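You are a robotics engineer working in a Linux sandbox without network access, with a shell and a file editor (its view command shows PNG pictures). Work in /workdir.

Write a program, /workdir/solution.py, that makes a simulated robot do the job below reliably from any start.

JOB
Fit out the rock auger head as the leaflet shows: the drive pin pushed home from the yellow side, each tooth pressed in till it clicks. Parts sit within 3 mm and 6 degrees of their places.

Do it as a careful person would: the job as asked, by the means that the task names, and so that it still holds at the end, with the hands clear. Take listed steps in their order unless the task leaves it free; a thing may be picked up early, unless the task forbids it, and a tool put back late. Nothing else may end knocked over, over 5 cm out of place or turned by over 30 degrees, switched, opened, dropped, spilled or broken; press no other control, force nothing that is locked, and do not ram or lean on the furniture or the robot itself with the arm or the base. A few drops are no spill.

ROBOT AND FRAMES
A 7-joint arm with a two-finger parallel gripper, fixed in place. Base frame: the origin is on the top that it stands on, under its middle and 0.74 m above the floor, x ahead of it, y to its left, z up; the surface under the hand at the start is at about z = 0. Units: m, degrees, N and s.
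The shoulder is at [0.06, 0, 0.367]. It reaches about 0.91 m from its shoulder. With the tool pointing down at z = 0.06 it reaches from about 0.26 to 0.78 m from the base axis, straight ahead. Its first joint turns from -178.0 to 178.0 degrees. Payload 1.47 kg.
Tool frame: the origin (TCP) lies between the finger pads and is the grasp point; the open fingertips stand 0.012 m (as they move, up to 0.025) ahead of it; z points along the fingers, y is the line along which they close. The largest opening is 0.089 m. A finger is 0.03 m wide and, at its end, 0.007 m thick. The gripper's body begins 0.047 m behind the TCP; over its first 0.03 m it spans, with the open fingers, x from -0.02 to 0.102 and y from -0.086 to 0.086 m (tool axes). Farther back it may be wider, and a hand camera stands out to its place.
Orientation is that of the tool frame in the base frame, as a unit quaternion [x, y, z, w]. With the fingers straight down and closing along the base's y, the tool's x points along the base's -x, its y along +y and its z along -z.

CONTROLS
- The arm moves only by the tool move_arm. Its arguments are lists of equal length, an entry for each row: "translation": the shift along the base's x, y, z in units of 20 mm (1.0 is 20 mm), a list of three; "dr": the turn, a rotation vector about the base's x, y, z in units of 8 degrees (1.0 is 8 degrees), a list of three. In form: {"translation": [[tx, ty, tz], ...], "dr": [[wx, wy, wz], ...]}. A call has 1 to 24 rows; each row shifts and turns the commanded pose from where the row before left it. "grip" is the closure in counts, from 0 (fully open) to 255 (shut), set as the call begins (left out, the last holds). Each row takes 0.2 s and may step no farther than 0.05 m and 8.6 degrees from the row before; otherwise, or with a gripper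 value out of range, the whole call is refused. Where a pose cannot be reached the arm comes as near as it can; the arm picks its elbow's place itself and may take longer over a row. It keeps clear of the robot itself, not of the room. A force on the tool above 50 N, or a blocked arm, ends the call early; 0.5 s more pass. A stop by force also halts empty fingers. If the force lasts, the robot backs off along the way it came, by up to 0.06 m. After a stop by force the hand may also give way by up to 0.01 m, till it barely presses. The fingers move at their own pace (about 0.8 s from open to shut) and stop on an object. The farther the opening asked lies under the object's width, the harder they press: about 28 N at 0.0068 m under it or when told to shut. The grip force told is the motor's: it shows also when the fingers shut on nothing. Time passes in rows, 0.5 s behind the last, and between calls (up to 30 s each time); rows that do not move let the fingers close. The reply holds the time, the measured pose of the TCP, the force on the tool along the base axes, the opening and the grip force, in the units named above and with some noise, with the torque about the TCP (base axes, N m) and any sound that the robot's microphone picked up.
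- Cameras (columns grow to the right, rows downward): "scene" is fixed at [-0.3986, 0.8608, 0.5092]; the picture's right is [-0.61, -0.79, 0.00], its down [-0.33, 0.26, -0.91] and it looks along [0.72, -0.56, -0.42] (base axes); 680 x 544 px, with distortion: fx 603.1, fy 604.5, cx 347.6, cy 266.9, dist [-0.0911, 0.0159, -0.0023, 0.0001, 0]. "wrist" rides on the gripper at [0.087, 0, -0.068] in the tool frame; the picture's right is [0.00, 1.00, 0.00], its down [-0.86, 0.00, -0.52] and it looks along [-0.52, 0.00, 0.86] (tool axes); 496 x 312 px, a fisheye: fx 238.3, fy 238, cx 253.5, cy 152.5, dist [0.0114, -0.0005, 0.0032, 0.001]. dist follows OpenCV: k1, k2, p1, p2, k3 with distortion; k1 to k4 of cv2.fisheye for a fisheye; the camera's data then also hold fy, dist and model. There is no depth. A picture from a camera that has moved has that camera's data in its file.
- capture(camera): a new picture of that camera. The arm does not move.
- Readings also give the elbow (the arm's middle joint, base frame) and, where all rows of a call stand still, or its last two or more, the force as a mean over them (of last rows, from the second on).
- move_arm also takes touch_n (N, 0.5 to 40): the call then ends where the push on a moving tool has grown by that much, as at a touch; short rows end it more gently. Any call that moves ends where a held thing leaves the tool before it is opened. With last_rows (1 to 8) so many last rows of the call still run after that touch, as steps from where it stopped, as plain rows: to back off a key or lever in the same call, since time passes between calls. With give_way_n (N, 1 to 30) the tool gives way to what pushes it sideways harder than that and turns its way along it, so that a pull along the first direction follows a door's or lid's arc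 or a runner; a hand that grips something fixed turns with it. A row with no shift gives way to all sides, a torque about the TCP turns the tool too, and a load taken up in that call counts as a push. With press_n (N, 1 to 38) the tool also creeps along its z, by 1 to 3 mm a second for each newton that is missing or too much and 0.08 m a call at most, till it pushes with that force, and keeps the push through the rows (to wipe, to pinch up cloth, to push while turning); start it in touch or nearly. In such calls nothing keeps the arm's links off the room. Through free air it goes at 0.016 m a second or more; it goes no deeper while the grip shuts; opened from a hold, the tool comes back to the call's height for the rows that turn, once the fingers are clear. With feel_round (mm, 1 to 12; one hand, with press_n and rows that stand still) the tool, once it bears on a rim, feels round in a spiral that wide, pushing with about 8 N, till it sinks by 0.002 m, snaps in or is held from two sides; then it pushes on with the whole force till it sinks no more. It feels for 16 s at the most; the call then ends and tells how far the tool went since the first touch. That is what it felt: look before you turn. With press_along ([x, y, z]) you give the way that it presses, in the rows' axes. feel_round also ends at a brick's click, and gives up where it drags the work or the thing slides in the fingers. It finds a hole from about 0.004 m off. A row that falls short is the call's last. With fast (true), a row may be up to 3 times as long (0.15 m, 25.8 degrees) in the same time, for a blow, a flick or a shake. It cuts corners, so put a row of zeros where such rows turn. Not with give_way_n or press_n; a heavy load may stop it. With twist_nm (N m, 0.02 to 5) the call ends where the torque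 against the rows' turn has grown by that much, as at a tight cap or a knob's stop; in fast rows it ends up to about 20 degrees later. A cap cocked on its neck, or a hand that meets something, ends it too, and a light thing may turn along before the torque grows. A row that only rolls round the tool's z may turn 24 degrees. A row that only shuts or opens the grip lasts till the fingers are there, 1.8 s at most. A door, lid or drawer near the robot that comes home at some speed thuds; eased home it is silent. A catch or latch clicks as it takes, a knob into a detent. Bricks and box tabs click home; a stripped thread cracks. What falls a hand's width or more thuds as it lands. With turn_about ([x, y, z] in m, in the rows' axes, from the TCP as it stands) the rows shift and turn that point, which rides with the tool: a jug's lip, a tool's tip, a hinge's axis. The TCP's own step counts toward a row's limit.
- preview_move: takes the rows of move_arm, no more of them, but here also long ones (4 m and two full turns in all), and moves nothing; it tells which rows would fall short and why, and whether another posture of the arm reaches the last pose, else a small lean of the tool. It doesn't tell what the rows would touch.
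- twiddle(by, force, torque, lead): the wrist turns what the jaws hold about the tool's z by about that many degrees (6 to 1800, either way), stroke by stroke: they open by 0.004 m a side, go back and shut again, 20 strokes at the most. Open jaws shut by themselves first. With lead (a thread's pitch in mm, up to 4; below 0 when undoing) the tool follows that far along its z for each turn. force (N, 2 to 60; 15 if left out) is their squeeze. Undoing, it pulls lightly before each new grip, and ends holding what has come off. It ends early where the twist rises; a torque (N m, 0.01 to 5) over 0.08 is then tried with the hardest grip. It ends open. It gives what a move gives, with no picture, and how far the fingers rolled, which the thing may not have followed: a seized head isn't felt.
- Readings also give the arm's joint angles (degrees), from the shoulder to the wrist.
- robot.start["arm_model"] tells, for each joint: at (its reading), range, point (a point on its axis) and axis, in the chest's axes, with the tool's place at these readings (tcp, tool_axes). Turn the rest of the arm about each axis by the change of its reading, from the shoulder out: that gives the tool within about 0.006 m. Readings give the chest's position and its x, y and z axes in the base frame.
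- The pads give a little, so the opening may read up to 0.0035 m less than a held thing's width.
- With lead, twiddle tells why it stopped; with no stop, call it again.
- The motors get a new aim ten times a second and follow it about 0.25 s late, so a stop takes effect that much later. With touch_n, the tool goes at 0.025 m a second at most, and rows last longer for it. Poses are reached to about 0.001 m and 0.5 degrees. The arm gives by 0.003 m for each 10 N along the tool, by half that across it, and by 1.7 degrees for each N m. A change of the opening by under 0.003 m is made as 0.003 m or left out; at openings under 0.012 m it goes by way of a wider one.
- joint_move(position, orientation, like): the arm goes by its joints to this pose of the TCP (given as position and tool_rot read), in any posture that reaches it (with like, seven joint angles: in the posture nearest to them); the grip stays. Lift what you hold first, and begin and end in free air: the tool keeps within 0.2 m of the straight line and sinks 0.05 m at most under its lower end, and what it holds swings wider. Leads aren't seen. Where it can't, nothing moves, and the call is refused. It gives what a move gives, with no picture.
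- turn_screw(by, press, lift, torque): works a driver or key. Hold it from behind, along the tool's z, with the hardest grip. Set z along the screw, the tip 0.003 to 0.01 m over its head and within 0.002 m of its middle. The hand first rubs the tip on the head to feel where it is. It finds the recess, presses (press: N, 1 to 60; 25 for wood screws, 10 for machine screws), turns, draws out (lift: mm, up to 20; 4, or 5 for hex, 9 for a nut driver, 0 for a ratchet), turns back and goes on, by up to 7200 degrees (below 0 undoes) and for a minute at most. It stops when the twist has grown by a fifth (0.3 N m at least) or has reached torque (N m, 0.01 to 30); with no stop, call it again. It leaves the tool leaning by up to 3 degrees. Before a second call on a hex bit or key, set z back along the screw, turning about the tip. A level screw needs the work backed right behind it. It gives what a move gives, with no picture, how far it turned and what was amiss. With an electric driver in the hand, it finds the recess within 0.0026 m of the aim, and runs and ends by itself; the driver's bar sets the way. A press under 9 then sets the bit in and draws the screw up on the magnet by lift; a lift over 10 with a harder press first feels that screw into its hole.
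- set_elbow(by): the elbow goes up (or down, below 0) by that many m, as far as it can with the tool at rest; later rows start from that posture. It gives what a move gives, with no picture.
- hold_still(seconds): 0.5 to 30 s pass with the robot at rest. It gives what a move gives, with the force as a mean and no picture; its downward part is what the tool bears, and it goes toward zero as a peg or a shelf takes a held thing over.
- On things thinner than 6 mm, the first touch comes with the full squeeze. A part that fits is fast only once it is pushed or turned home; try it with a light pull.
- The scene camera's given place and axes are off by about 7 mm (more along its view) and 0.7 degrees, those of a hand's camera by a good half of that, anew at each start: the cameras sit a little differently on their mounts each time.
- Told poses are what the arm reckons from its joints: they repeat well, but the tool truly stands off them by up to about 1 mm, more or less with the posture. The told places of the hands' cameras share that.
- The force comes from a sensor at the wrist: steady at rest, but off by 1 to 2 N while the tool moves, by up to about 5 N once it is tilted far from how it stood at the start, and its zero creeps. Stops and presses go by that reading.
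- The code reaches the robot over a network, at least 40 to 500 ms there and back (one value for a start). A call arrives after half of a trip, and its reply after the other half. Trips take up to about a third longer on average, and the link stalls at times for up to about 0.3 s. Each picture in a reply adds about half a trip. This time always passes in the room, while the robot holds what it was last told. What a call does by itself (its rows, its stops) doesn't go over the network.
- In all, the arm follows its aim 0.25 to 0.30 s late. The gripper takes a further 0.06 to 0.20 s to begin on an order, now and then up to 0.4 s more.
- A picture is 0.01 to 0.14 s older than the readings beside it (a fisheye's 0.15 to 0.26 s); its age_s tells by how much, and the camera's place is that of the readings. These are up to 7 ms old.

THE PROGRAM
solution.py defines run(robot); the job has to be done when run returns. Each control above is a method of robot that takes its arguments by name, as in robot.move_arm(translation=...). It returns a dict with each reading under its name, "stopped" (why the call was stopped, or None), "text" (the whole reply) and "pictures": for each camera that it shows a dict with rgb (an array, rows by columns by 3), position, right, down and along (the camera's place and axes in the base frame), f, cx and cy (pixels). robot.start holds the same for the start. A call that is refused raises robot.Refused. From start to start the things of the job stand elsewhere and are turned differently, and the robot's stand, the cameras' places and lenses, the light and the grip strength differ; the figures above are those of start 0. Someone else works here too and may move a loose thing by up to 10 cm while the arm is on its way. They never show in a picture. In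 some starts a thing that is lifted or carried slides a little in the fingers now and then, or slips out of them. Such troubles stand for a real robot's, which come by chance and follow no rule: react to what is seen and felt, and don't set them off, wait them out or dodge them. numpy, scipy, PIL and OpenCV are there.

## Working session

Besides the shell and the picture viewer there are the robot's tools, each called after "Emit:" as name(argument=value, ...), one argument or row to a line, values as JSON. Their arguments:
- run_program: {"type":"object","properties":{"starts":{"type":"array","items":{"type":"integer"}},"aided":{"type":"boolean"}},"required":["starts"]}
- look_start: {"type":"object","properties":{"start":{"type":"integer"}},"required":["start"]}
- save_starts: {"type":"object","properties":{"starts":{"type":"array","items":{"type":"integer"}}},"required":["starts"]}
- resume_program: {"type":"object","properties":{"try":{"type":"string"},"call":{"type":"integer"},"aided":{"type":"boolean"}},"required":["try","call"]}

Start 0 reads:
time_s: 0.0
position: [0.2671, 0.4338, 0.3467]
tool_rot: [0.0, 1.0, 0.001, 0.0]
ft_force: [0.0, 0.0, 0.0]
torque: [0.0, 0.0, 0.0]
grip_width: 0.0888
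gripper_force: 0.1
joint angles: [57.9, 1.4, 6.6, 112.1, -0.2, 66.5, -115.4]
elbow: [0.086, 0.053, 0.659]
chest position: [-0.0001, 0.0001, 0.367]
chest axes: [[1.0, 0.0, 0.0], [0.0, 1.0, 0.0], [0.0, 0.0, 1.0]]
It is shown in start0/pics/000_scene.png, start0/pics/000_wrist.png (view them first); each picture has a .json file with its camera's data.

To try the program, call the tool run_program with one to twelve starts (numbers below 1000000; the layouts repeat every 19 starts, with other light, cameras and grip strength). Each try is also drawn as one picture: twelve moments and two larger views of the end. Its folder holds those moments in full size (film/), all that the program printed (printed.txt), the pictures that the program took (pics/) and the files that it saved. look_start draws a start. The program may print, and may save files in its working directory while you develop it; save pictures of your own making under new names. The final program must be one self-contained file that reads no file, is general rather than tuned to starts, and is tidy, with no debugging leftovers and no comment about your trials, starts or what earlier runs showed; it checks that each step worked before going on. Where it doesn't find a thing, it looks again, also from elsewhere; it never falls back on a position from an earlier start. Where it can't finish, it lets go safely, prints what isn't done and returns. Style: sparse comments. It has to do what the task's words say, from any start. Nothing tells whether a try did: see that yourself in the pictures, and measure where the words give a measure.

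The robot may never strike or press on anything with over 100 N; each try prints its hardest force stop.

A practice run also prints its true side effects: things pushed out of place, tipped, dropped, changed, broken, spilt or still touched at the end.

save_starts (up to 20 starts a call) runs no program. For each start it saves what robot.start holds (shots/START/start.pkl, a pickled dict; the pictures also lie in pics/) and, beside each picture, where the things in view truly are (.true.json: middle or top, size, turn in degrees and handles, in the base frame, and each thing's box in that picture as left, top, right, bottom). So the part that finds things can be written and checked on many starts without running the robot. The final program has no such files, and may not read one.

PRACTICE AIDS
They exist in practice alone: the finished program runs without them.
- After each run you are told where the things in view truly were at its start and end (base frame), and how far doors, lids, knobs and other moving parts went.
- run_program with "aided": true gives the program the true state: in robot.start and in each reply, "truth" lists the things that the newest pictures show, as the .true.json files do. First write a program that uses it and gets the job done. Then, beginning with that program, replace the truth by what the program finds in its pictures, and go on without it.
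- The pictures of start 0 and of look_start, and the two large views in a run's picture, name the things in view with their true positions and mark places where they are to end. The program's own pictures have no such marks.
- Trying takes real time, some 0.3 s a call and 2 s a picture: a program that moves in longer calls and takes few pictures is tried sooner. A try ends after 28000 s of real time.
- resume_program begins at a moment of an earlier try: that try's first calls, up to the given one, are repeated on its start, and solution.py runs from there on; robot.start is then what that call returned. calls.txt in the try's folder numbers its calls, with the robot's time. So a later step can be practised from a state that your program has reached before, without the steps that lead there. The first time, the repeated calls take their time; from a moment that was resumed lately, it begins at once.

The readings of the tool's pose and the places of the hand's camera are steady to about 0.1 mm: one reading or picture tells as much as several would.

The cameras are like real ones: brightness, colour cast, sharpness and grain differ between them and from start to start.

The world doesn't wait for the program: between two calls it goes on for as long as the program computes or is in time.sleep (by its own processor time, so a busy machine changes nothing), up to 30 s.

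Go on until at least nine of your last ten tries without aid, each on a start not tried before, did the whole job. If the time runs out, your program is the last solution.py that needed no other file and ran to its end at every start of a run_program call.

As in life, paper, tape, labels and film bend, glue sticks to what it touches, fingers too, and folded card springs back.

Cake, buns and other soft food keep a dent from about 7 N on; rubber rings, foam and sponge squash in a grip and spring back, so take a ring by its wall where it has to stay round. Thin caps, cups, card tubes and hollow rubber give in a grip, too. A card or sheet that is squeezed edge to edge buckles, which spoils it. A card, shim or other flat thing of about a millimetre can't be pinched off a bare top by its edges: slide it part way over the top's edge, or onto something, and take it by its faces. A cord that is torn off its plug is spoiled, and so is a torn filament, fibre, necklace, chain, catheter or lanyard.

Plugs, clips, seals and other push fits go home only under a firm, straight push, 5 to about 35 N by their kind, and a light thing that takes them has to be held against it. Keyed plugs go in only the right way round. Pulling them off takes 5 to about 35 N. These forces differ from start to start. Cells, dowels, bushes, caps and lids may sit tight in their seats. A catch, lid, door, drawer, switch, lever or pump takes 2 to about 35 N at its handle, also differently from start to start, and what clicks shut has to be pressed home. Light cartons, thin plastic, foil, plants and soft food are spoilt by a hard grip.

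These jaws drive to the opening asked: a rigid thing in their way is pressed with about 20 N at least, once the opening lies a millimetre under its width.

```bash
cd /workdir; ls -laR . | head -50; cat start0/pics/*.json; nproc; free -g; python3 -c "import numpy, scipy, cv2, PIL; print(numpy.__version__, scipy.__version__, cv2.__version__, PIL.__version__)"; python3 --version
```

```text
.:
total 16
drwxr-xr-x  4 agent agent 4096 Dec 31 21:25 .
drwxr-xr-x 22 root  root  4096 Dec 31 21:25 ..
drwxr-xr-x  2 agent agent 4096 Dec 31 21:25 pics
drwxr-xr-x  3 agent agent 4096 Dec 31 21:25 start0

./pics:
total 8
drwxr-xr-x 2 agent agent 4096 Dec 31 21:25 .
drwxr-xr-x 4 agent agent 4096 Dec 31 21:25 ..

./start0:
total 12
drwxr-xr-x 3 agent agent 4096 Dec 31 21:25 .
drwxr-xr-x 4 agent agent 4096 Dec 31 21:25 ..
drwxr-xr-x 2 agent agent 4096 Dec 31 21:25 pics

./start0/pics:
total 844
drwxr-xr-x 2 agent agent   4096 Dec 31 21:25 .
drwxr-xr-x 3 agent agent   4096 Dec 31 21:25 ..
-rw-r--r-- 1 agent agent    278 Jan  1  1970 000_scene.json
-rw-r--r-- 1 agent agent 585266 Jan  1  1970 000_scene.png
-rw-r--r-- 1 agent agent    270 Jan  1  1970 000_wrist.json
-rw-r--r-- 1 agent agent 259610 Jan  1  1970 000_wrist.png
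{"position": [-0.3986, 0.8608, 0.5092], "right": [-0.6146, -0.7888, 0.0], "down": [-0.3304, 0.2575, -0.908], "along": [0.7163, -0.5581, -0.4189], "f": 603.1, "cx": 347.6, "cy": 266.9, "fy": 604.5, "dist": [-0.0911, 0.0159, -0.0023, 0.0001, 0], "model": "radial", "age_s": 0.099}{"position": [0.1796, 0.4341, 0.4145], "right": [0.0001, 1.0, 0.0027], "down": [0.8559, -0.0015, 0.5171], "along": [0.5171, 0.0023, -0.8559], "f": 238.3, "cx": 253.5, "cy": 152.5, "fy": 238.0, "dist": [0.0114, -0.0005, 0.0032, 0.001], "model": "fisheye", "age_s": 0.192}2
               total        used        free      shared  buff/cache   available
Mem:               3           0           3           0           0           3
Swap:              0           0           0
2.3.5 1.16.1 4.12.0 12.3.0
Python 3.13.15
```

View /workdir/start0/pics/000_scene.png

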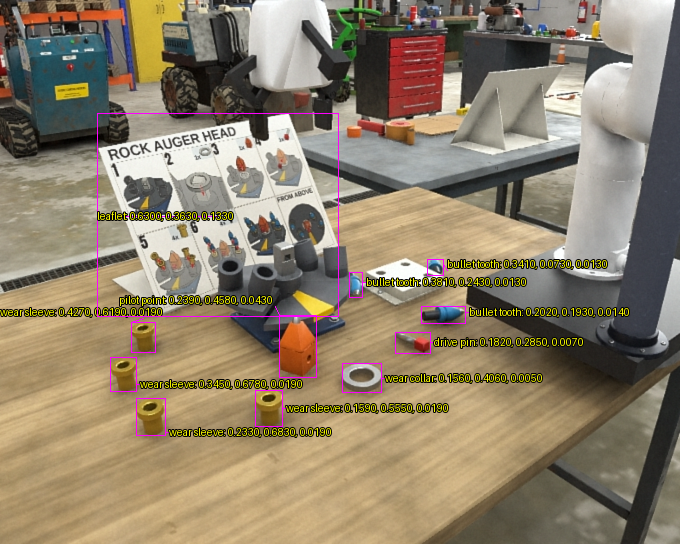

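View /workdir/start0/pics/000_wrist.png

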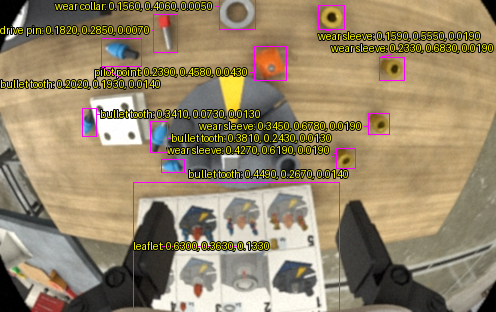

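Emit:
save_starts(
  starts=[0,1,2,3,4,5,6,7,8,9,10,11,12,13,14,15,16,17,18],
)

```text
shots/0: start.pkl, pics/000_scene.true.json, pics/000_wrist.true.json
shots/1: start.pkl, pics/000_scene.true.json, pics/000_wrist.true.json
shots/2: start.pkl, pics/000_scene.true.json, pics/000_wrist.true.json
shots/3: start.pkl, pics/000_scene.true.json, pics/000_wrist.true.json
shots/4: start.pkl, pics/000_scene.true.json, pics/000_wrist.true.json
shots/5: start.pkl, pics/000_scene.true.json, pics/000_wrist.true.json
shots/6: start.pkl, pics/000_scene.true.json, pics/000_wrist.true.json
shots/7: start.pkl, pics/000_scene.true.json, pics/000_wrist.true.json
shots/8: start.pkl, pics/000_scene.true.json, pics/000_wrist.true.json
shots/9: start.pkl, pics/000_scene.true.json, pics/000_wrist.true.json
shots/10: start.pkl, pics/000_scene.true.json, pics/000_wrist.true.json
shots/11: start.pkl, pics/000_scene.true.json, pics/000_wrist.true.json
shots/12: start.pkl, pics/000_scene.true.json, pics/000_wrist.true.json
shots/13: start.pkl, pics/000_scene.true.json, pics/000_wrist.true.json
shots/14: start.pkl, pics/000_scene.true.json, pics/000_wrist.true.json
shots/15: start.pkl, pics/000_scene.true.json, pics/000_wrist.true.json
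shots/16: start.pkl, pics/000_scene.true.json, pics/000_wrist.true.json
shots/17: start.pkl, pics/000_scene.true.json, pics/000_wrist.true.json
shots/18: start.pkl, pics/000_scene.true.json, pics/000_wrist.true.json
```

```bash
cd /workdir; ls -R shots/0; cat shots/0/pics/000_scene.true.json; echo; cat shots/0/pics/000_wrist.true.json; python3 -c "
import pickle
d=pickle.load(open('shots/0/start.pkl','rb'))
for k,v in d.items():
    if k=='pictures':
        for c,p in v.items():
            print(c,{a:(b if a!='rgb' else b.shape) for a,b in p.items()})
    else: print(k,v)
"
```

```text
shots/0:
pics
start.pkl

shots/0/pics:
000_scene.json
000_scene.png
000_scene.true.json
000_wrist.json
000_wrist.png
000_wrist.true.json
{"time_s": 0.0, "things": [{"name": "wear sleeve", "centre": [0.159, 0.555, 0.019], "size": [0.034, 0.034, 0.037], "yaw": 27.0, "tilt": 0, "foot_top_z": [0.0, 0.037], "box": [255, 390, 282, 426]}, {"name": "wear sleeve", "centre": [0.233, 0.683, 0.019], "size": [0.034, 0.034, 0.037], "yaw": 161.0, "tilt": 0, "foot_top_z": [0.0, 0.037], "box": [136, 398, 165, 435]}, {"name": "wear sleeve", "centre": [0.427, 0.619, 0.019], "size": [0.034, 0.034, 0.037], "yaw": -117.0, "tilt": 0, "foot_top_z": [0.0, 0.037], "box": [131, 322, 155, 352]}, {"name": "wear sleeve", "centre": [0.345, 0.678, 0.019], "size": [0.034, 0.034, 0.037], "yaw": -144.0, "tilt": 0, "foot_top_z": [0.0, 0.037], "box": [110, 357, 136, 391]}, {"name": "wear collar", "centre": [0.156, 0.406, 0.005], "size": [0.056, 0.056, 0.01], "yaw": -79.0, "tilt": 0, "foot_top_z": [0.0, 0.01], "box": [342, 363, 381, 392]}, {"name": "pilot point", "centre": [0.239, 0.458, 0.043], "size": [0.038, 0.038, 0.086], "yaw": -66.0, "tilt": 0, "foot_top_z": [0.0, 0.086], "box": [279, 315, 316, 377]}, {"name": "drive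 pin", "centre": [0.182, 0.285, 0.007], "size": [0.016, 0.016, 0.062], "yaw": -84.0, "tilt": 86, "foot_top_z": [-0.003, 0.018], "box": [395, 332, 430, 353]}, {"name": "bullet tooth", "centre": [0.341, 0.073, 0.013], "size": [0.028, 0.028, 0.074], "yaw": 46.0, "tilt": 93, "foot_top_z": [-0.008, 0.034], "box": [427, 259, 443, 275]}, {"name": "bullet tooth", "centre": [0.449, 0.267, 0.014], "size": [0.028, 0.028, 0.074], "yaw": -167.0, "tilt": 93, "foot_top_z": [-0.007, 0.035]}, {"name": "bullet tooth", "centre": [0.381, 0.243, 0.013], "size": [0.028, 0.028, 0.074], "yaw": 63.0, "tilt": 93, "foot_top_z": [-0.008, 0.034], "box": [349, 272, 362, 297]}, {"name": "bullet tooth", "centre": [0.202, 0.193, 0.014], "size": [0.028, 0.028, 0.074], "yaw": -67.0, "tilt": 93, "foot_top_z": [-0.003, 0.03], "box": [421, 306, 465, 323]}, {"name": "leaflet", "centre": [0.63, 0.363, 0.133], "size": [0.42, 0.193, 0.265], "yaw": -83.0, "tilt": 0, "foot_top_z": [0.0, 0.265], "box": [97, 113, 338, 316]}]}
{"time_s": 0.0, "things": [{"name": "wear sleeve", "centre": [0.159, 0.555, 0.019], "size": [0.034, 0.034, 0.037], "yaw": 27.0, "tilt": 0, "foot_top_z": [0.0, 0.037], "box": [318, 5, 344, 29]}, {"name": "wear sleeve", "centre": [0.233, 0.683, 0.019], "size": [0.034, 0.034, 0.037], "yaw": 161.0, "tilt": 0, "foot_top_z": [0.0, 0.037], "box": [379, 57, 404, 80]}, {"name": "wear sleeve", "centre": [0.427, 0.619, 0.019], "size": [0.034, 0.034, 0.037], "yaw": -117.0, "tilt": 0, "foot_top_z": [0.0, 0.037], "box": [336, 148, 355, 168]}, {"name": "wear sleeve", "centre": [0.345, 0.678, 0.019], "size": [0.034, 0.034, 0.037], "yaw": -144.0, "tilt": 0, "foot_top_z": [0.0, 0.037], "box": [368, 113, 389, 134]}, {"name": "wear collar", "centre": [0.156, 0.406, 0.005], "size": [0.056, 0.056, 0.01], "yaw": -79.0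, "tilt": 0, "foot_top_z": [0.0, 0.01], "box": [219, -4, 255, 29]}, {"name": "pilot point", "centre": [0.239, 0.458, 0.043], "size": [0.038, 0.038, 0.086], "yaw": -66.0, "tilt": 0, "foot_top_z": [0.0, 0.086], "box": [254, 46, 286, 80]}, {"name": "drive pin", "centre": [0.182, 0.285, 0.007], "size": [0.016, 0.016, 0.062], "yaw": -84.0, "tilt": 86, "foot_top_z": [-0.003, 0.018], "box": [153, 14, 177, 52]}, {"name": "bullet tooth", "centre": [0.341, 0.073, 0.013], "size": [0.028, 0.028, 0.074], "yaw": 46.0, "tilt": 93, "foot_top_z": [-0.008, 0.034], "box": [82, 108, 96, 136]}, {"name": "bullet tooth", "centre": [0.449, 0.267, 0.014], "size": [0.028, 0.028, 0.074], "yaw": -167.0, "tilt": 93, "foot_top_z": [-0.007, 0.035], "box": [161, 159, 184, 172]}, {"name": "bullet tooth", "centre": [0.381, 0.243, 0.013], "size": [0.028, 0.028, 0.074], "yaw": 63.0, "tilt": 93, "foot_top_z": [-0.008, 0.034], "box": [150, 121, 167, 152]}, {"name": "bullet tooth", "centre": [0.202, 0.193, 0.014], "size": [0.028, 0.028, 0.074], "yaw": -67.0, "tilt": 93, "foot_top_z": [-0.003, 0.03], "box": [101, 38, 141, 66]}, {"name": "leaflet", "centre": [0.63, 0.363, 0.133], "size": [0.42, 0.193, 0.265], "yaw": -83.0, "tilt": 0, "foot_top_z": [0.0, 0.265], "box": [133, 182, 339, 312]}]}stopped None
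text time_s: 0.0
position: [0.2671, 0.4338, 0.3467]
tool_rot: [0.0, 1.0, 0.001, 0.0]
ft_force: [0.0, 0.0, 0.0]
torque: [0.0, 0.0, 0.0]
grip_width: 0.0888
gripper_force: 0.1
joint angles: [57.9, 1.4, 6.6, 112.1, -0.2, 66.5, -115.4]
elbow: [0.086, 0.053, 0.659]
chest position: [-0.0001, 0.0001, 0.367]
chest axes: [[1.0, 0.0, 0.0], [0.0, 1.0, 0.0], [0.0, 0.0, 1.0]]
time_s 0.0
position [0.2671, 0.4338, 0.3467]
tool_rot [0.0, 1.0, 0.001, 0.0]
ft_force [0.0, 0.0, 0.0]
torque [0.0, 0.0, 0.0]
grip_width 0.0888
gripper_force 0.1
joint angles [57.9, 1.4, 6.6, 112.1, -0.2, 66.5, -115.4]
elbow [0.086, 0.053, 0.659]
chest position [-0.0001, 0.0001, 0.367]
chest axes [[1.0, 0.0, 0.0], [0.0, 1.0, 0.0], [0.0, 0.0, 1.0]]
scene {'position': array([-0.3986,  0.8608,  0.5092]), 'right': array([-0.6146, -0.7888,  0.    ]), 'down': array([-0.3304,  0.2575, -0.908 ]), 'along': array([ 0.7163, -0.5581, -0.4189]), 'f': 603.1, 'cx': 347.6, 'cy': 266.9, 'fy': 604.5, 'dist': array([-0.0911,  0.0159, -0.0023,  0.0001,  0.    ]), 'model': 'radial', 'age_s': 0.099, 'rgb': (544, 680, 3)}
wrist {'position': array([0.1796, 0.4341, 0.4145]), 'right': array([1.0e-04, 1.0e+00, 2.7e-03]), 'down': array([ 0.8559, -0.0015,  0.5171]), 'along': array([ 0.5171,  0.0023, -0.8559]), 'f': 238.3, 'cx': 253.5, 'cy': 152.5, 'fy': 238.0, 'dist': array([ 0.0114, -0.0005,  0.0032,  0.001 ]), 'model': 'fisheye', 'age_s': 0.192, 'rgb': (312, 496, 3)}
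arm_model {'at': [57.92, 1.37, 6.64, 112.08, -0.18, 66.49, -115.39], 'range': [[-175.0, 175.0], [-116.0, 118.0], [-175.0, 175.0], [-3.0, 181.0], [-175.0, 175.0], [-95.0, 178.0], [-175.0, 175.0]], 'point': [[0.06, 0.0, 0.0], [0.06, 0.0, 0.0], [0.0637, 0.0059, 0.293], [0.0863, 0.0533, 0.2917], [0.2344, 0.365, 0.2265], [0.2344, 0.365, 0.2265], [0.267, 0.4338, 0.1296]], 'axis': [[0.0, 0.0, 1.0], [-0.8473, 0.5311, 0.0], [0.0127, 0.0203, 0.9997], [-0.903, 0.4296, 0.0028], [0.3932, 0.8289, -0.3979], [-0.9035, 0.4285, -0.0001], [0.0006, 0.0009, -1.0]], 'slides': [False, False, False, False, False, False, False], 'tcp': [0.2671, 0.4339, -0.0202], 'tool_axes': [[-1.0, -0.0003, -0.0006], [-0.0003, 1.0, 0.0009], [0.0006, 0.0009, -1.0]]}
```

```bash
cd /workdir; mkdir -p tmp; python3 -c "
import pickle,cv2
d=pickle.load(open('shots/0/start.pkl','rb'))
im=d['pictures']['scene']['rgb'][:,:,::-1]
cv2.imwrite('tmp/a.png',cv2.resize(im[100:450,85:485],None,fx=3.5,fy=3.5,interpolation=cv2.INTER_CUBIC))
im=d['pictures']['wrist']['rgb'][:,:,::-1]
cv2.imwrite('tmp/b.png',cv2.resize(im,None,fx=3,fy=3,interpolation=cv2.INTER_CUBIC))
"
```

```text
(no output)
```

View /workdir/tmp/a.png

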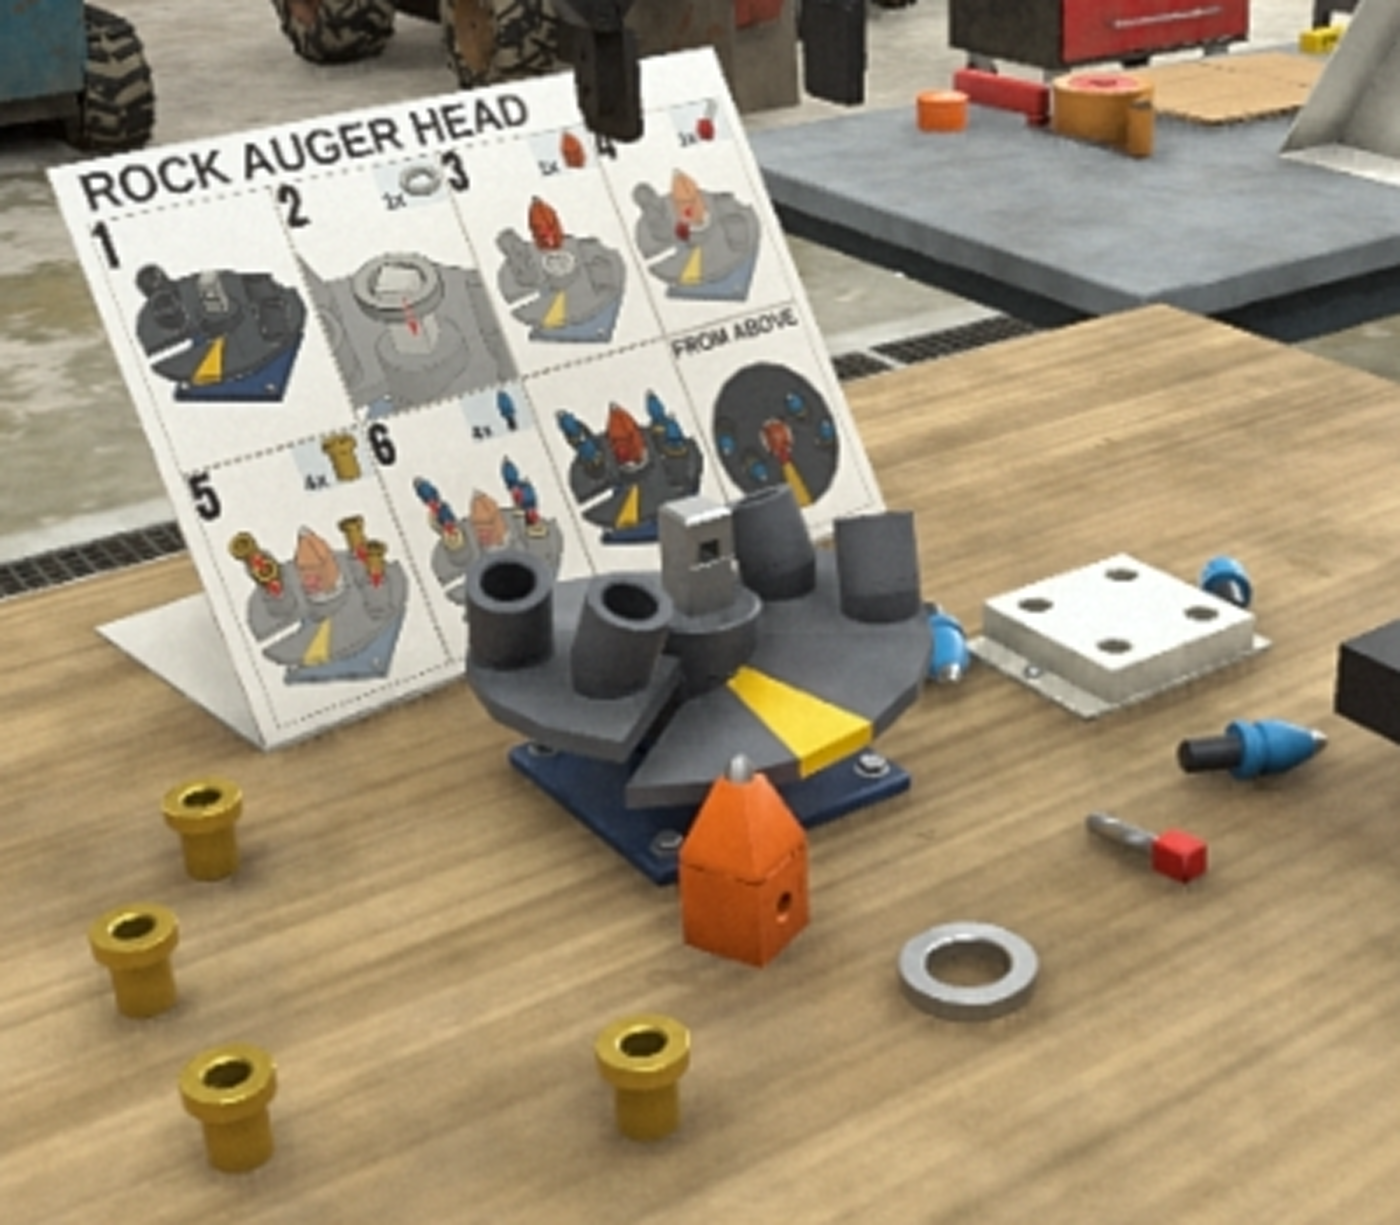

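View /workdir/tmp/b.png

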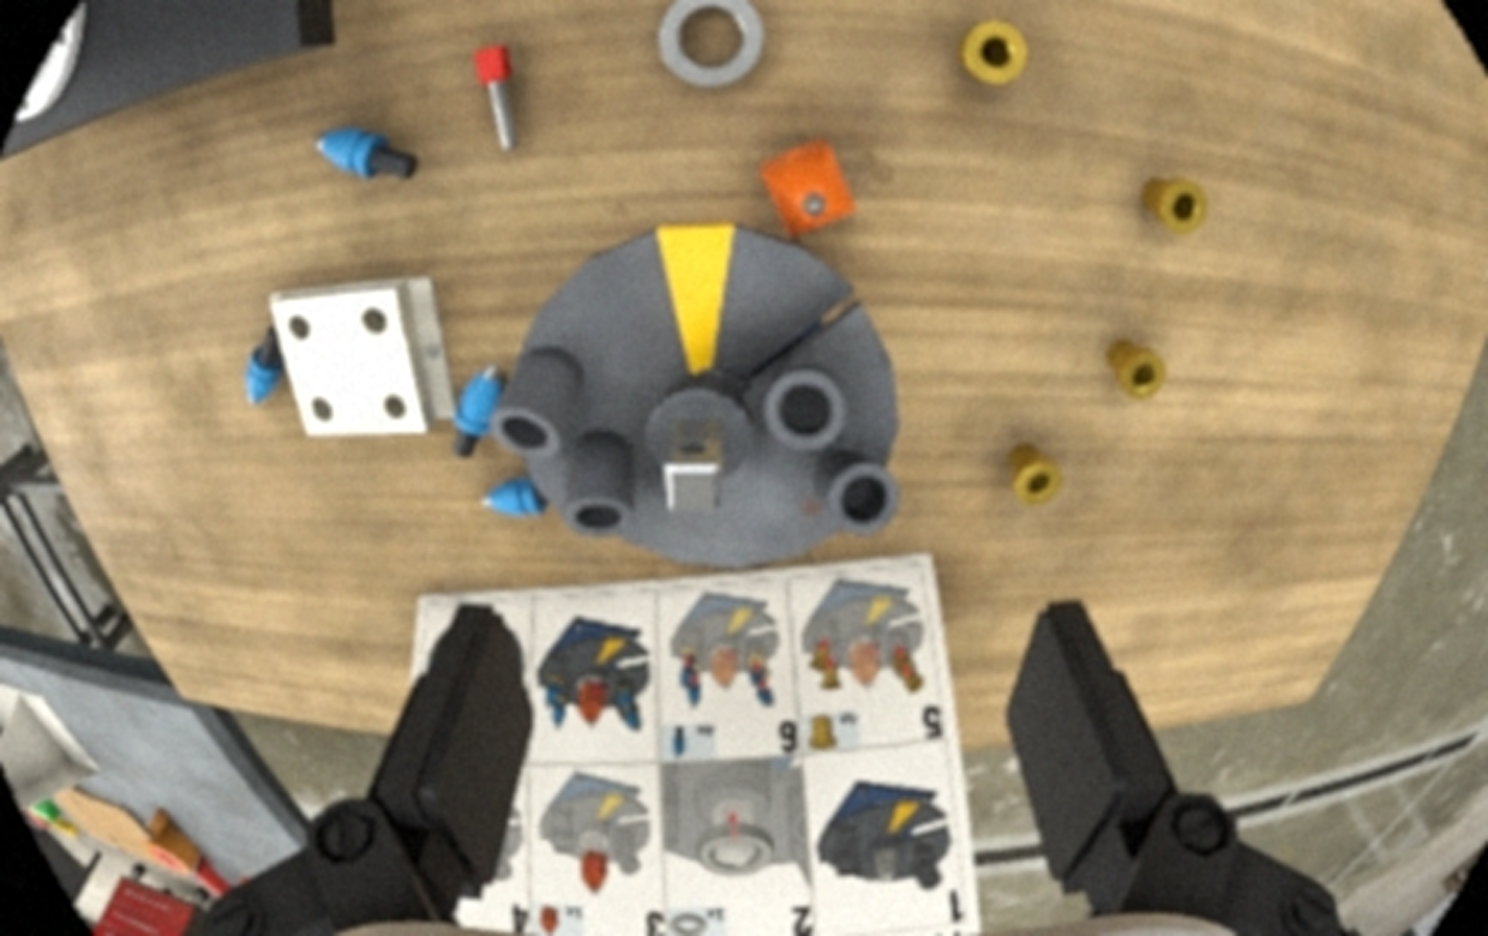

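```bash
cd /workdir; python3 -c "
import pickle,cv2,numpy as np
W=[];S=[]
for s in range(19):
    d=pickle.load(open(f'shots/{s}/start.pkl','rb'))
    w=d['pictures']['wrist']['rgb'][:,:,::-1].copy(); c=d['pictures']['scene']['rgb'][:,:,::-1].copy()
    print(s,d['position'],d['tool_rot'],w.shape,c.shape,d['pictures']['scene']['position'],d['pictures']['scene']['f'],d['pictures']['wrist']['f'],d['pictures']['wrist']['cx'],d['pictures']['wrist']['cy'],d['joint angles'], d['chest position'])
    w=cv2.resize(w,(496,312));c=cv2.resize(c,(680,544))
    cv2.putText(w,str(s),(5,25),0,1,(0,0,255),2);cv2.putText(c,str(s),(5,25),0,1,(0,0,255),2)
    W.append(w);S.append(c)
W.append(W[0]*0);S.append(S[0]*0)
cv2.imwrite('tmp/a.png',np.vstack([np.hstack(W[i*4:i*4+4]) for i in range(5)]))
cv2.imwrite('tmp/b.png',np.vstack([np.hstack(S[i*3+1:i*3+4]) for i in range(3)]))
cv2.imwrite('tmp/c.png',np.vstack([np.hstack(S[i*3+10:i*3+13]) for i in range(3)]))
"
```

```text
0 [0.2671, 0.4338, 0.3467] [0.0, 1.0, 0.001, 0.0] (312, 496, 3) (544, 680, 3) [-0.3986  0.8608  0.5092] 603.1 238.3 253.5 152.5 [57.9, 1.4, 6.6, 112.1, -0.2, 66.5, -115.4] [-0.0001, 0.0001, 0.367]
1 [0.3669, -0.2795, 0.3486] [0.001, 1.0, 0.002, 0.001] (312, 496, 3) (544, 680, 3) [1.8657 0.412  0.6148] 675.9 238.3 253.5 152.5 [-49.3, -11.2, 6.4, 125.2, 1.5, 66.0, 136.5] [0.0002, -0.0001, 0.3671]
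2 [0.1978, 0.4669, 0.3859] [0.0, 1.0, 0.0, 0.0] (312, 496, 3) (544, 680, 3) [1.3333 0.0718 0.5222] 566.3 238.3 253.5 152.5 [68.1, 1.6, 5.5, 105.4, -0.1, 73.0, -106.4] [-0.0001, -0.0001, 0.3671]
3 [0.2687, 0.3286, 0.3555] [-0.001, 1.0, 0.0, 0.0] (312, 496, 3) (544, 680, 3) [0.3826 0.9746 0.4149] 543.9 238.3 253.5 152.5 [50.6, -16.6, 6.3, 129.1, 1.9, 67.3, -124.2] [0.0001, -0.0002, 0.3669]
4 [0.2167, 0.4474, 0.3658] [0.0, 1.0, -0.001, 0.0] (312, 496, 3) (544, 680, 3) [-0.1521  1.1827  0.356 ] 568.5 238.3 253.5 152.5 [64.1, -0.4, 6.6, 110.9, 0.0, 69.6, -109.4] [-0.0, 0.0001, 0.367]
5 [0.1206, 0.4469, 0.4296] [0.001, 1.0, 0.0, 0.0] (312, 496, 3) (544, 680, 3) [1.1541 0.7914 0.5362] 568.9 238.3 253.5 152.5 [75.1, -5.6, 6.8, 106.3, 0.7, 79.3, -98.2] [-0.0001, -0.0001, 0.367]
6 [0.3661, 0.1392, 0.4235] [-0.001, 1.0, 0.002, 0.001] (312, 496, 3) (544, 680, 3) [0.5935 1.005  0.3872] 626.7 238.3 253.5 152.5 [66.2, -34.0, -31.0, 126.8, -16.8, 83.4, -138.4] [0.0, 0.0001, 0.367]
7 [0.1698, -0.3999, 0.3383] [-0.001, 1.0, 0.0, 0.0] (312, 496, 3) (544, 680, 3) [1.8428 0.4508 0.7364] 675.9 238.3 253.5 152.5 [-79.7, -10.9, 4.8, 126.7, 1.0, 64.1, 104.5] [0.0001, 0.0, 0.3668]
8 [0.2737, 0.4433, 0.3282] [-0.001, 1.0, -0.001, 0.001] (312, 496, 3) (544, 680, 3) [0.8337 0.9452 0.548 ] 575.1 238.3 253.5 152.5 [58.1, 4.3, 6.3, 111.6, -0.6, 64.1, -115.4] [-0.0001, -0.0001, 0.3669]
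9 [0.166, 0.3769, 0.3605] [0.0, 1.0, -0.001, 0.0] (312, 496, 3) (544, 680, 3) [-0.0708  1.1087  0.5138] 568.3 238.3 253.5 152.5 [65.1, -16.3, 8.2, 128.0, 2.5, 68.2, -107.9] [-0.0001, -0.0001, 0.367]
10 [0.1804, -0.3897, 0.342] [0.002, 1.0, 0.0, 0.0] (312, 496, 3) (544, 680, 3) [ 0.5493 -1.2191  0.4503] 622.2 238.3 253.5 152.5 [-78.0, -12.4, 4.8, 127.5, 1.2, 64.8, 106.4] [-0.0001, -0.0001, 0.367]
11 [0.4551, -0.1199, 0.3908] [0.001, 1.0, 0.001, -0.001] (312, 496, 3) (544, 680, 3) [-0.0732 -0.8432  0.4897] 667.5 238.3 253.5 152.5 [-46.0, -14.2, 26.0, 119.7, 6.5, 73.4, 157.6] [-0.0001, -0.0002, 0.367]
12 [0.4246, 0.1159, 0.3605] [0.0, 1.0, -0.001, 0.001] (312, 496, 3) (544, 680, 3) [ 1.1696 -0.4567  0.4666] 577.6 238.3 253.5 152.5 [90.7, -40.5, -57.6, 127.5, -34.1, 79.3, -132.3] [-0.0, -0.0, 0.3669]
13 [0.3533, 0.1569, 0.346] [0.0, 1.0, 0.0, 0.0] (312, 496, 3) (544, 680, 3) [1.1236 0.5271 0.4924] 557.1 238.3 253.5 152.5 [58.2, -31.0, -25.6, 139.6, -13.8, 69.5, -139.2] [0.0001, 0.0001, 0.3672]
14 [0.4115, 0.2598, 0.3935] [0.0, 1.0, 0.0, 0.001] (312, 496, 3) (544, 680, 3) [-0.2775  1.0835  0.521 ] 576.2 238.3 253.5 152.5 [33.0, -8.1, 3.3, 114.8, 0.4, 73.2, -143.8] [-0.0001, -0.0, 0.3669]
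15 [0.1879, 0.4109, 0.3247] [0.0, 1.0, 0.0, -0.001] (312, 496, 3) (544, 680, 3) [0.8452 1.3256 0.5734] 675.9 238.3 253.5 152.5 [65.7, -7.2, 6.7, 125.2, 1.0, 61.9, -108.1] [-0.0001, -0.0, 0.3669]
16 [0.3926, 0.0064, 0.3718] [0.001, 1.0, 0.0, 0.001] (312, 496, 3) (544, 680, 3) [-0.031   0.911   0.5703] 567.0 238.3 253.5 152.5 [74.4, -55.3, -50.7, 133.0, -39.5, 89.5, -140.0] [0.0001, -0.0, 0.3668]
17 [0.3687, -0.0441, 0.4121] [-0.001, 1.0, 0.0, 0.0] (312, 496, 3) (544, 680, 3) [ 1.6404 -0.275   0.5162] 675.9 238.3 253.5 152.5 [-83.0, -58.9, 45.0, 129.4, 37.7, 98.0, 130.4] [-0.0001, 0.0, 0.367]
18 [0.2749, 0.3971, 0.3509] [0.0, 1.0, 0.0, 0.0] (312, 496, 3) (544, 680, 3) [-0.0219  1.2287  0.571 ] 536.0 238.3 253.5 152.5 [55.5, -4.3, 5.9, 117.8, 0.5, 66.5, -118.8] [0.0001, -0.0, 0.3669]
```

View /workdir/tmp/a.png

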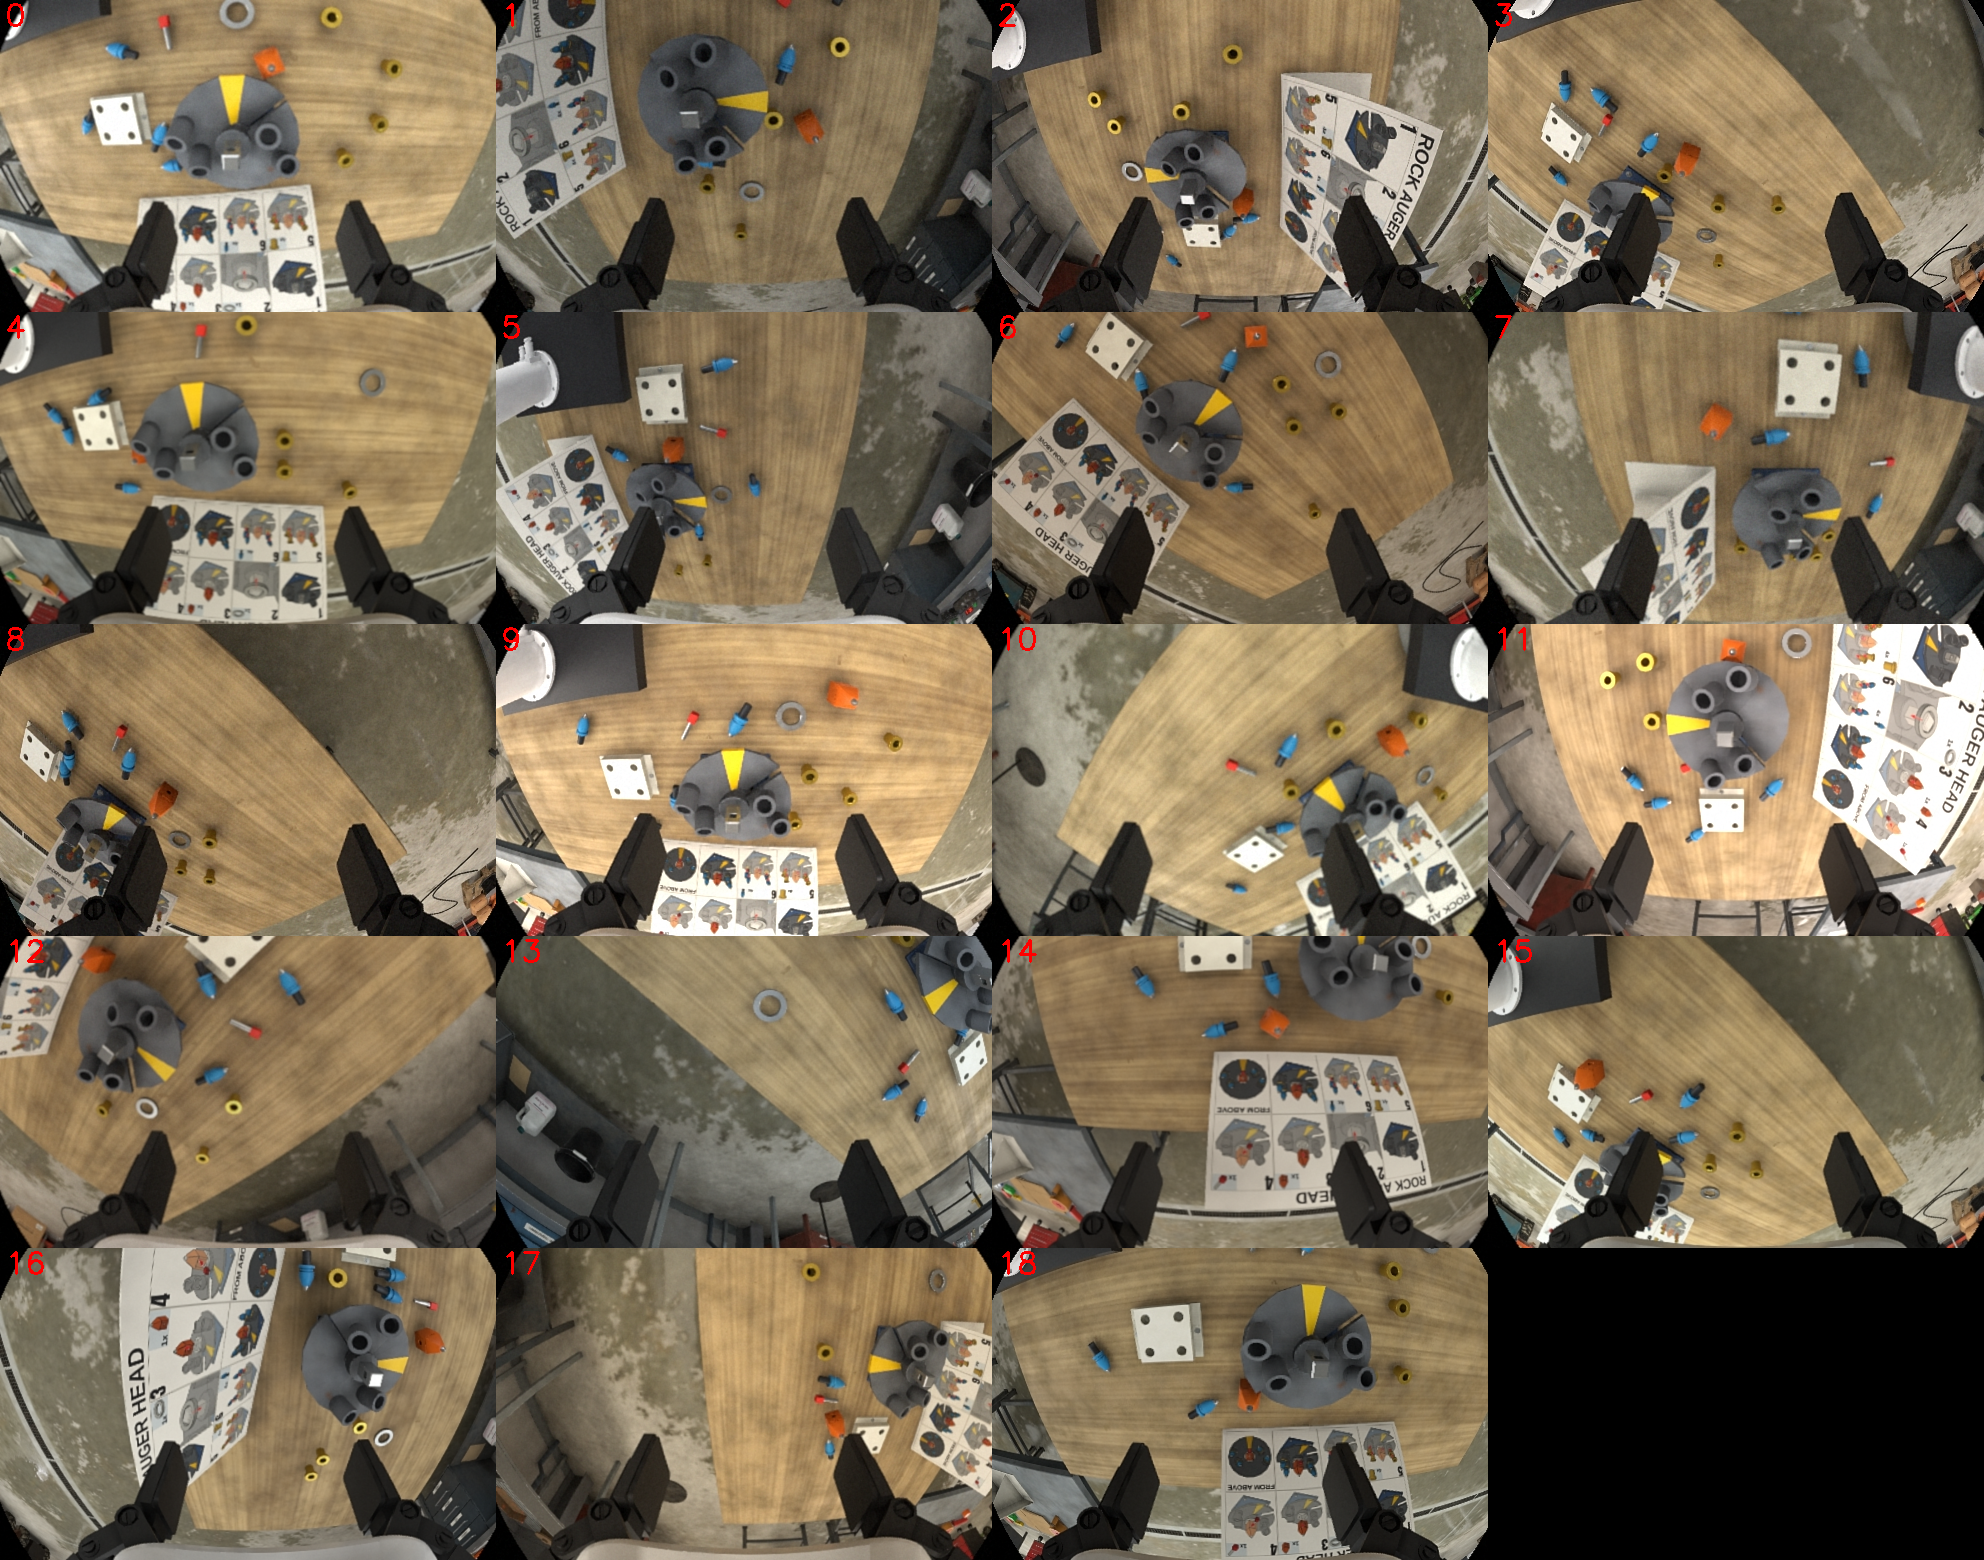

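View /workdir/tmp/b.png

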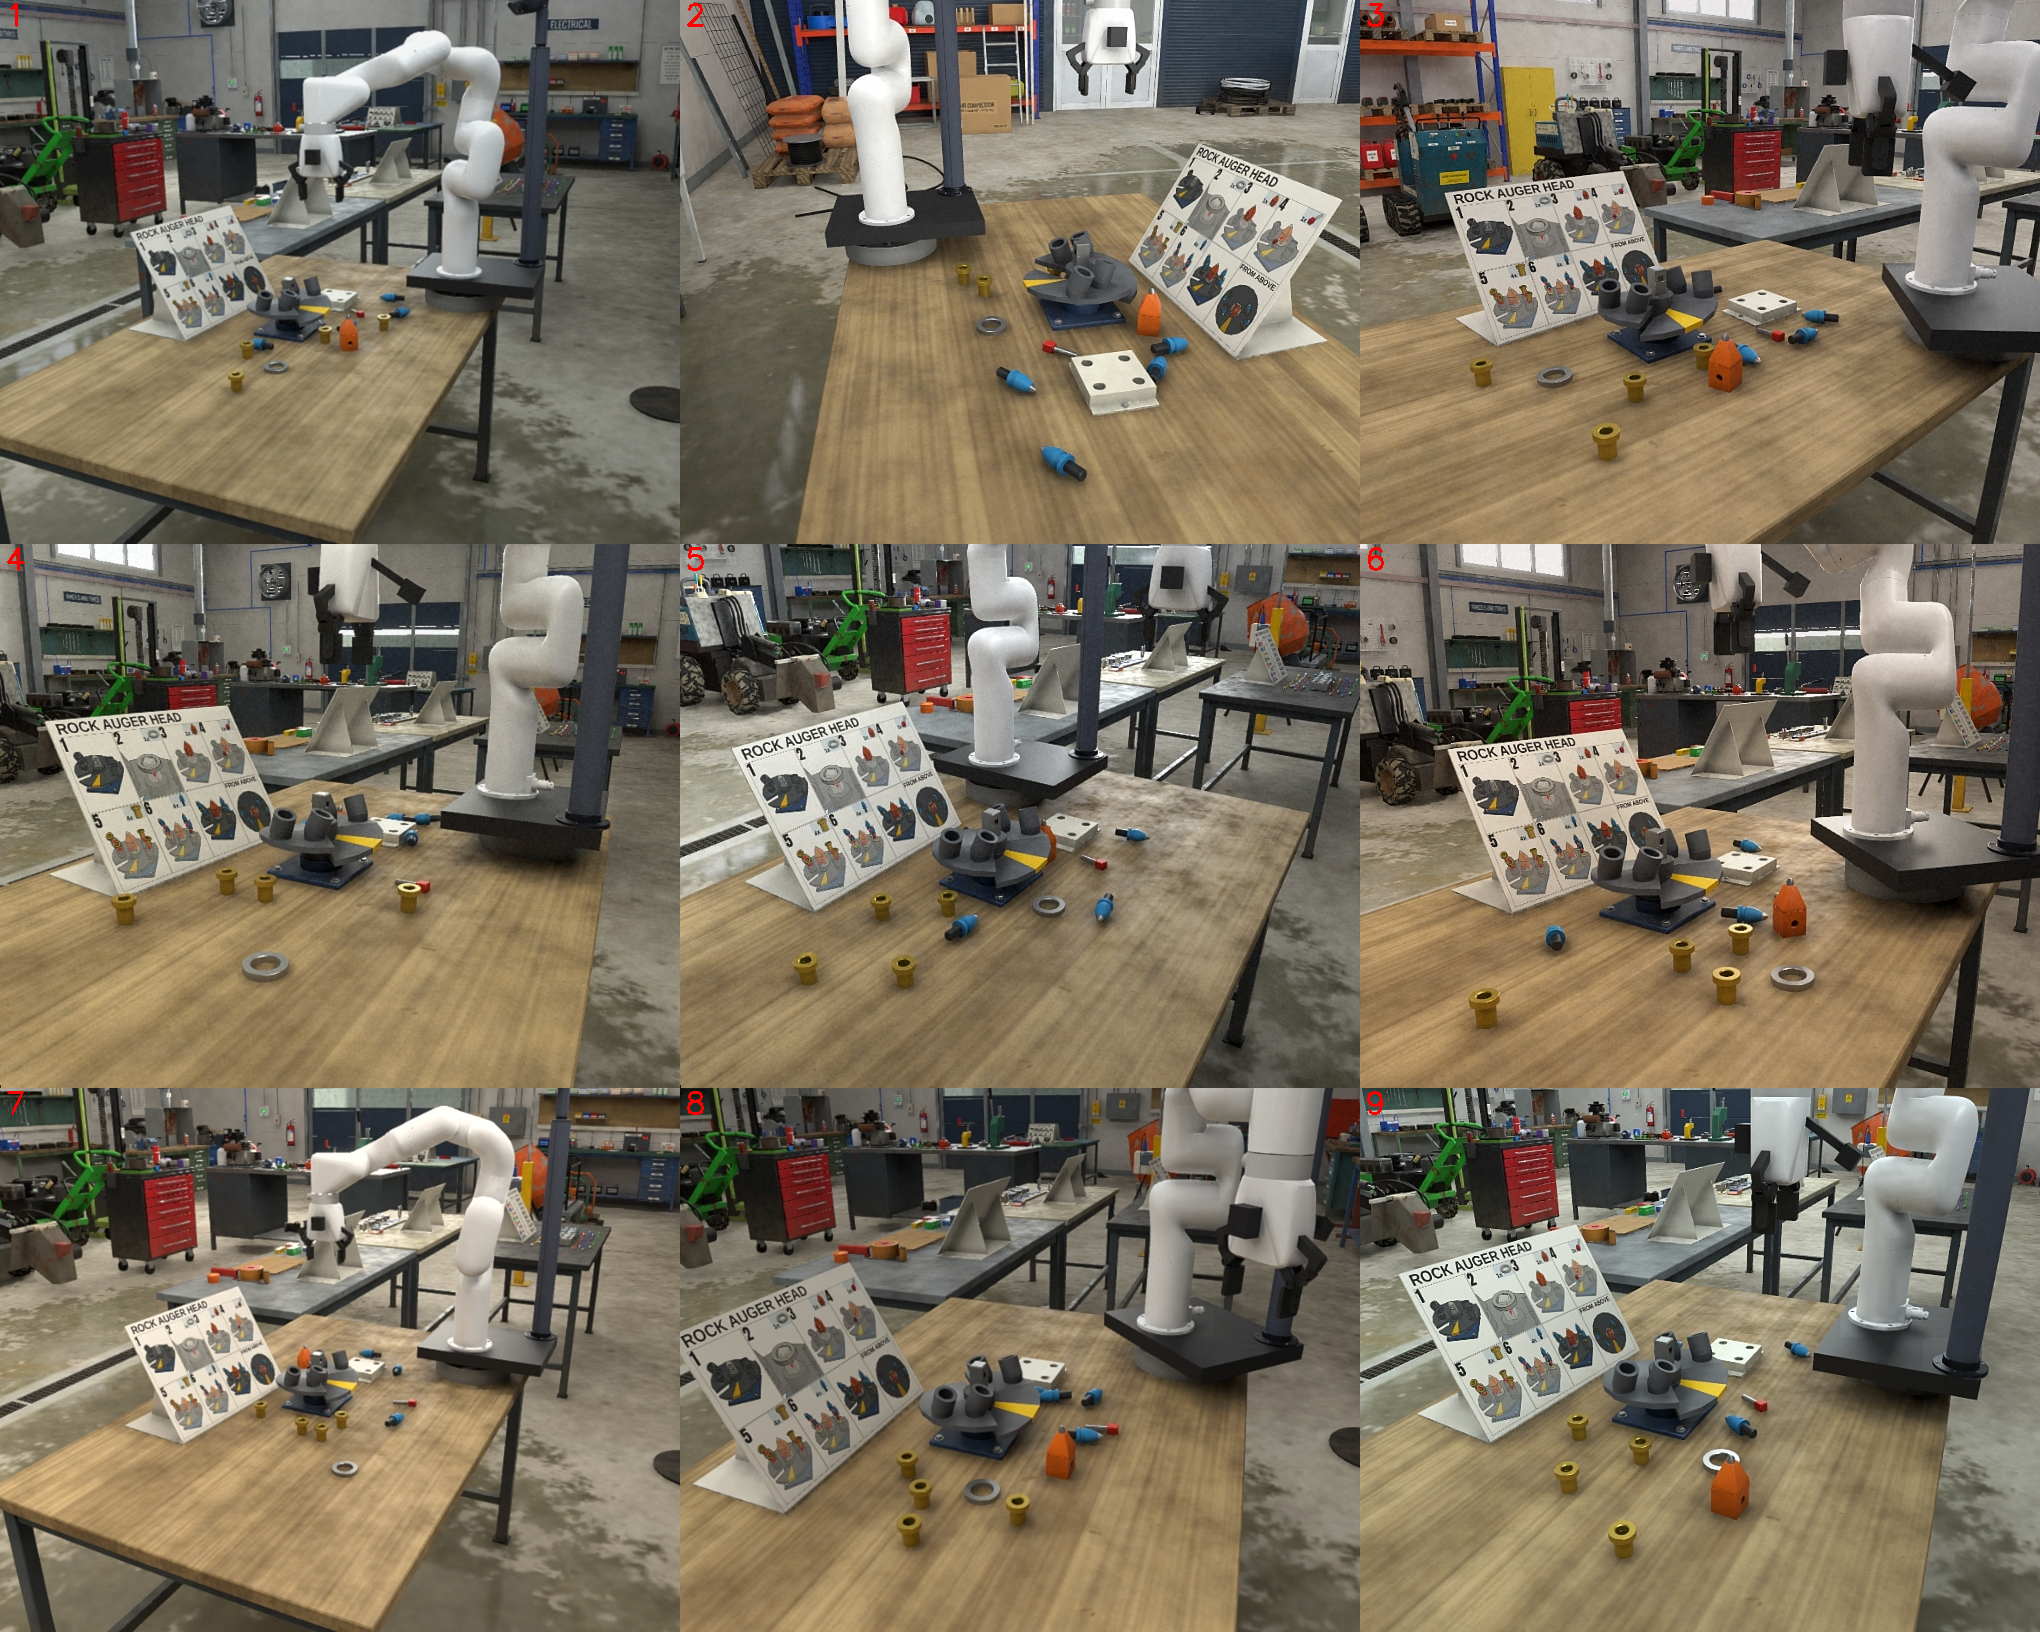

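Emit:
look_start(
  start=1,
)

```text
time_s: 0.0
position: [0.3669, -0.2795, 0.3486]
tool_rot: [0.001, 1.0, 0.002, 0.001]
ft_force: [0.0, 0.0, 0.0]
torque: [0.0, 0.0, 0.0]
grip_width: 0.0889
gripper_force: 0.1
joint angles: [-49.3, -11.2, 6.4, 125.2, 1.5, 66.0, 136.5]
elbow: [0.0608, 0.0081, 0.6651]
chest position: [0.0002, -0.0001, 0.3671]
chest axes: [[1.0, -0.0002, 0.0], [0.0002, 1.0, 0.0], [0.0, 0.0, 1.0]]
pictures: runs/002_start1/pics/000_scene.png, runs/002_start1/pics/000_wrist.png
```

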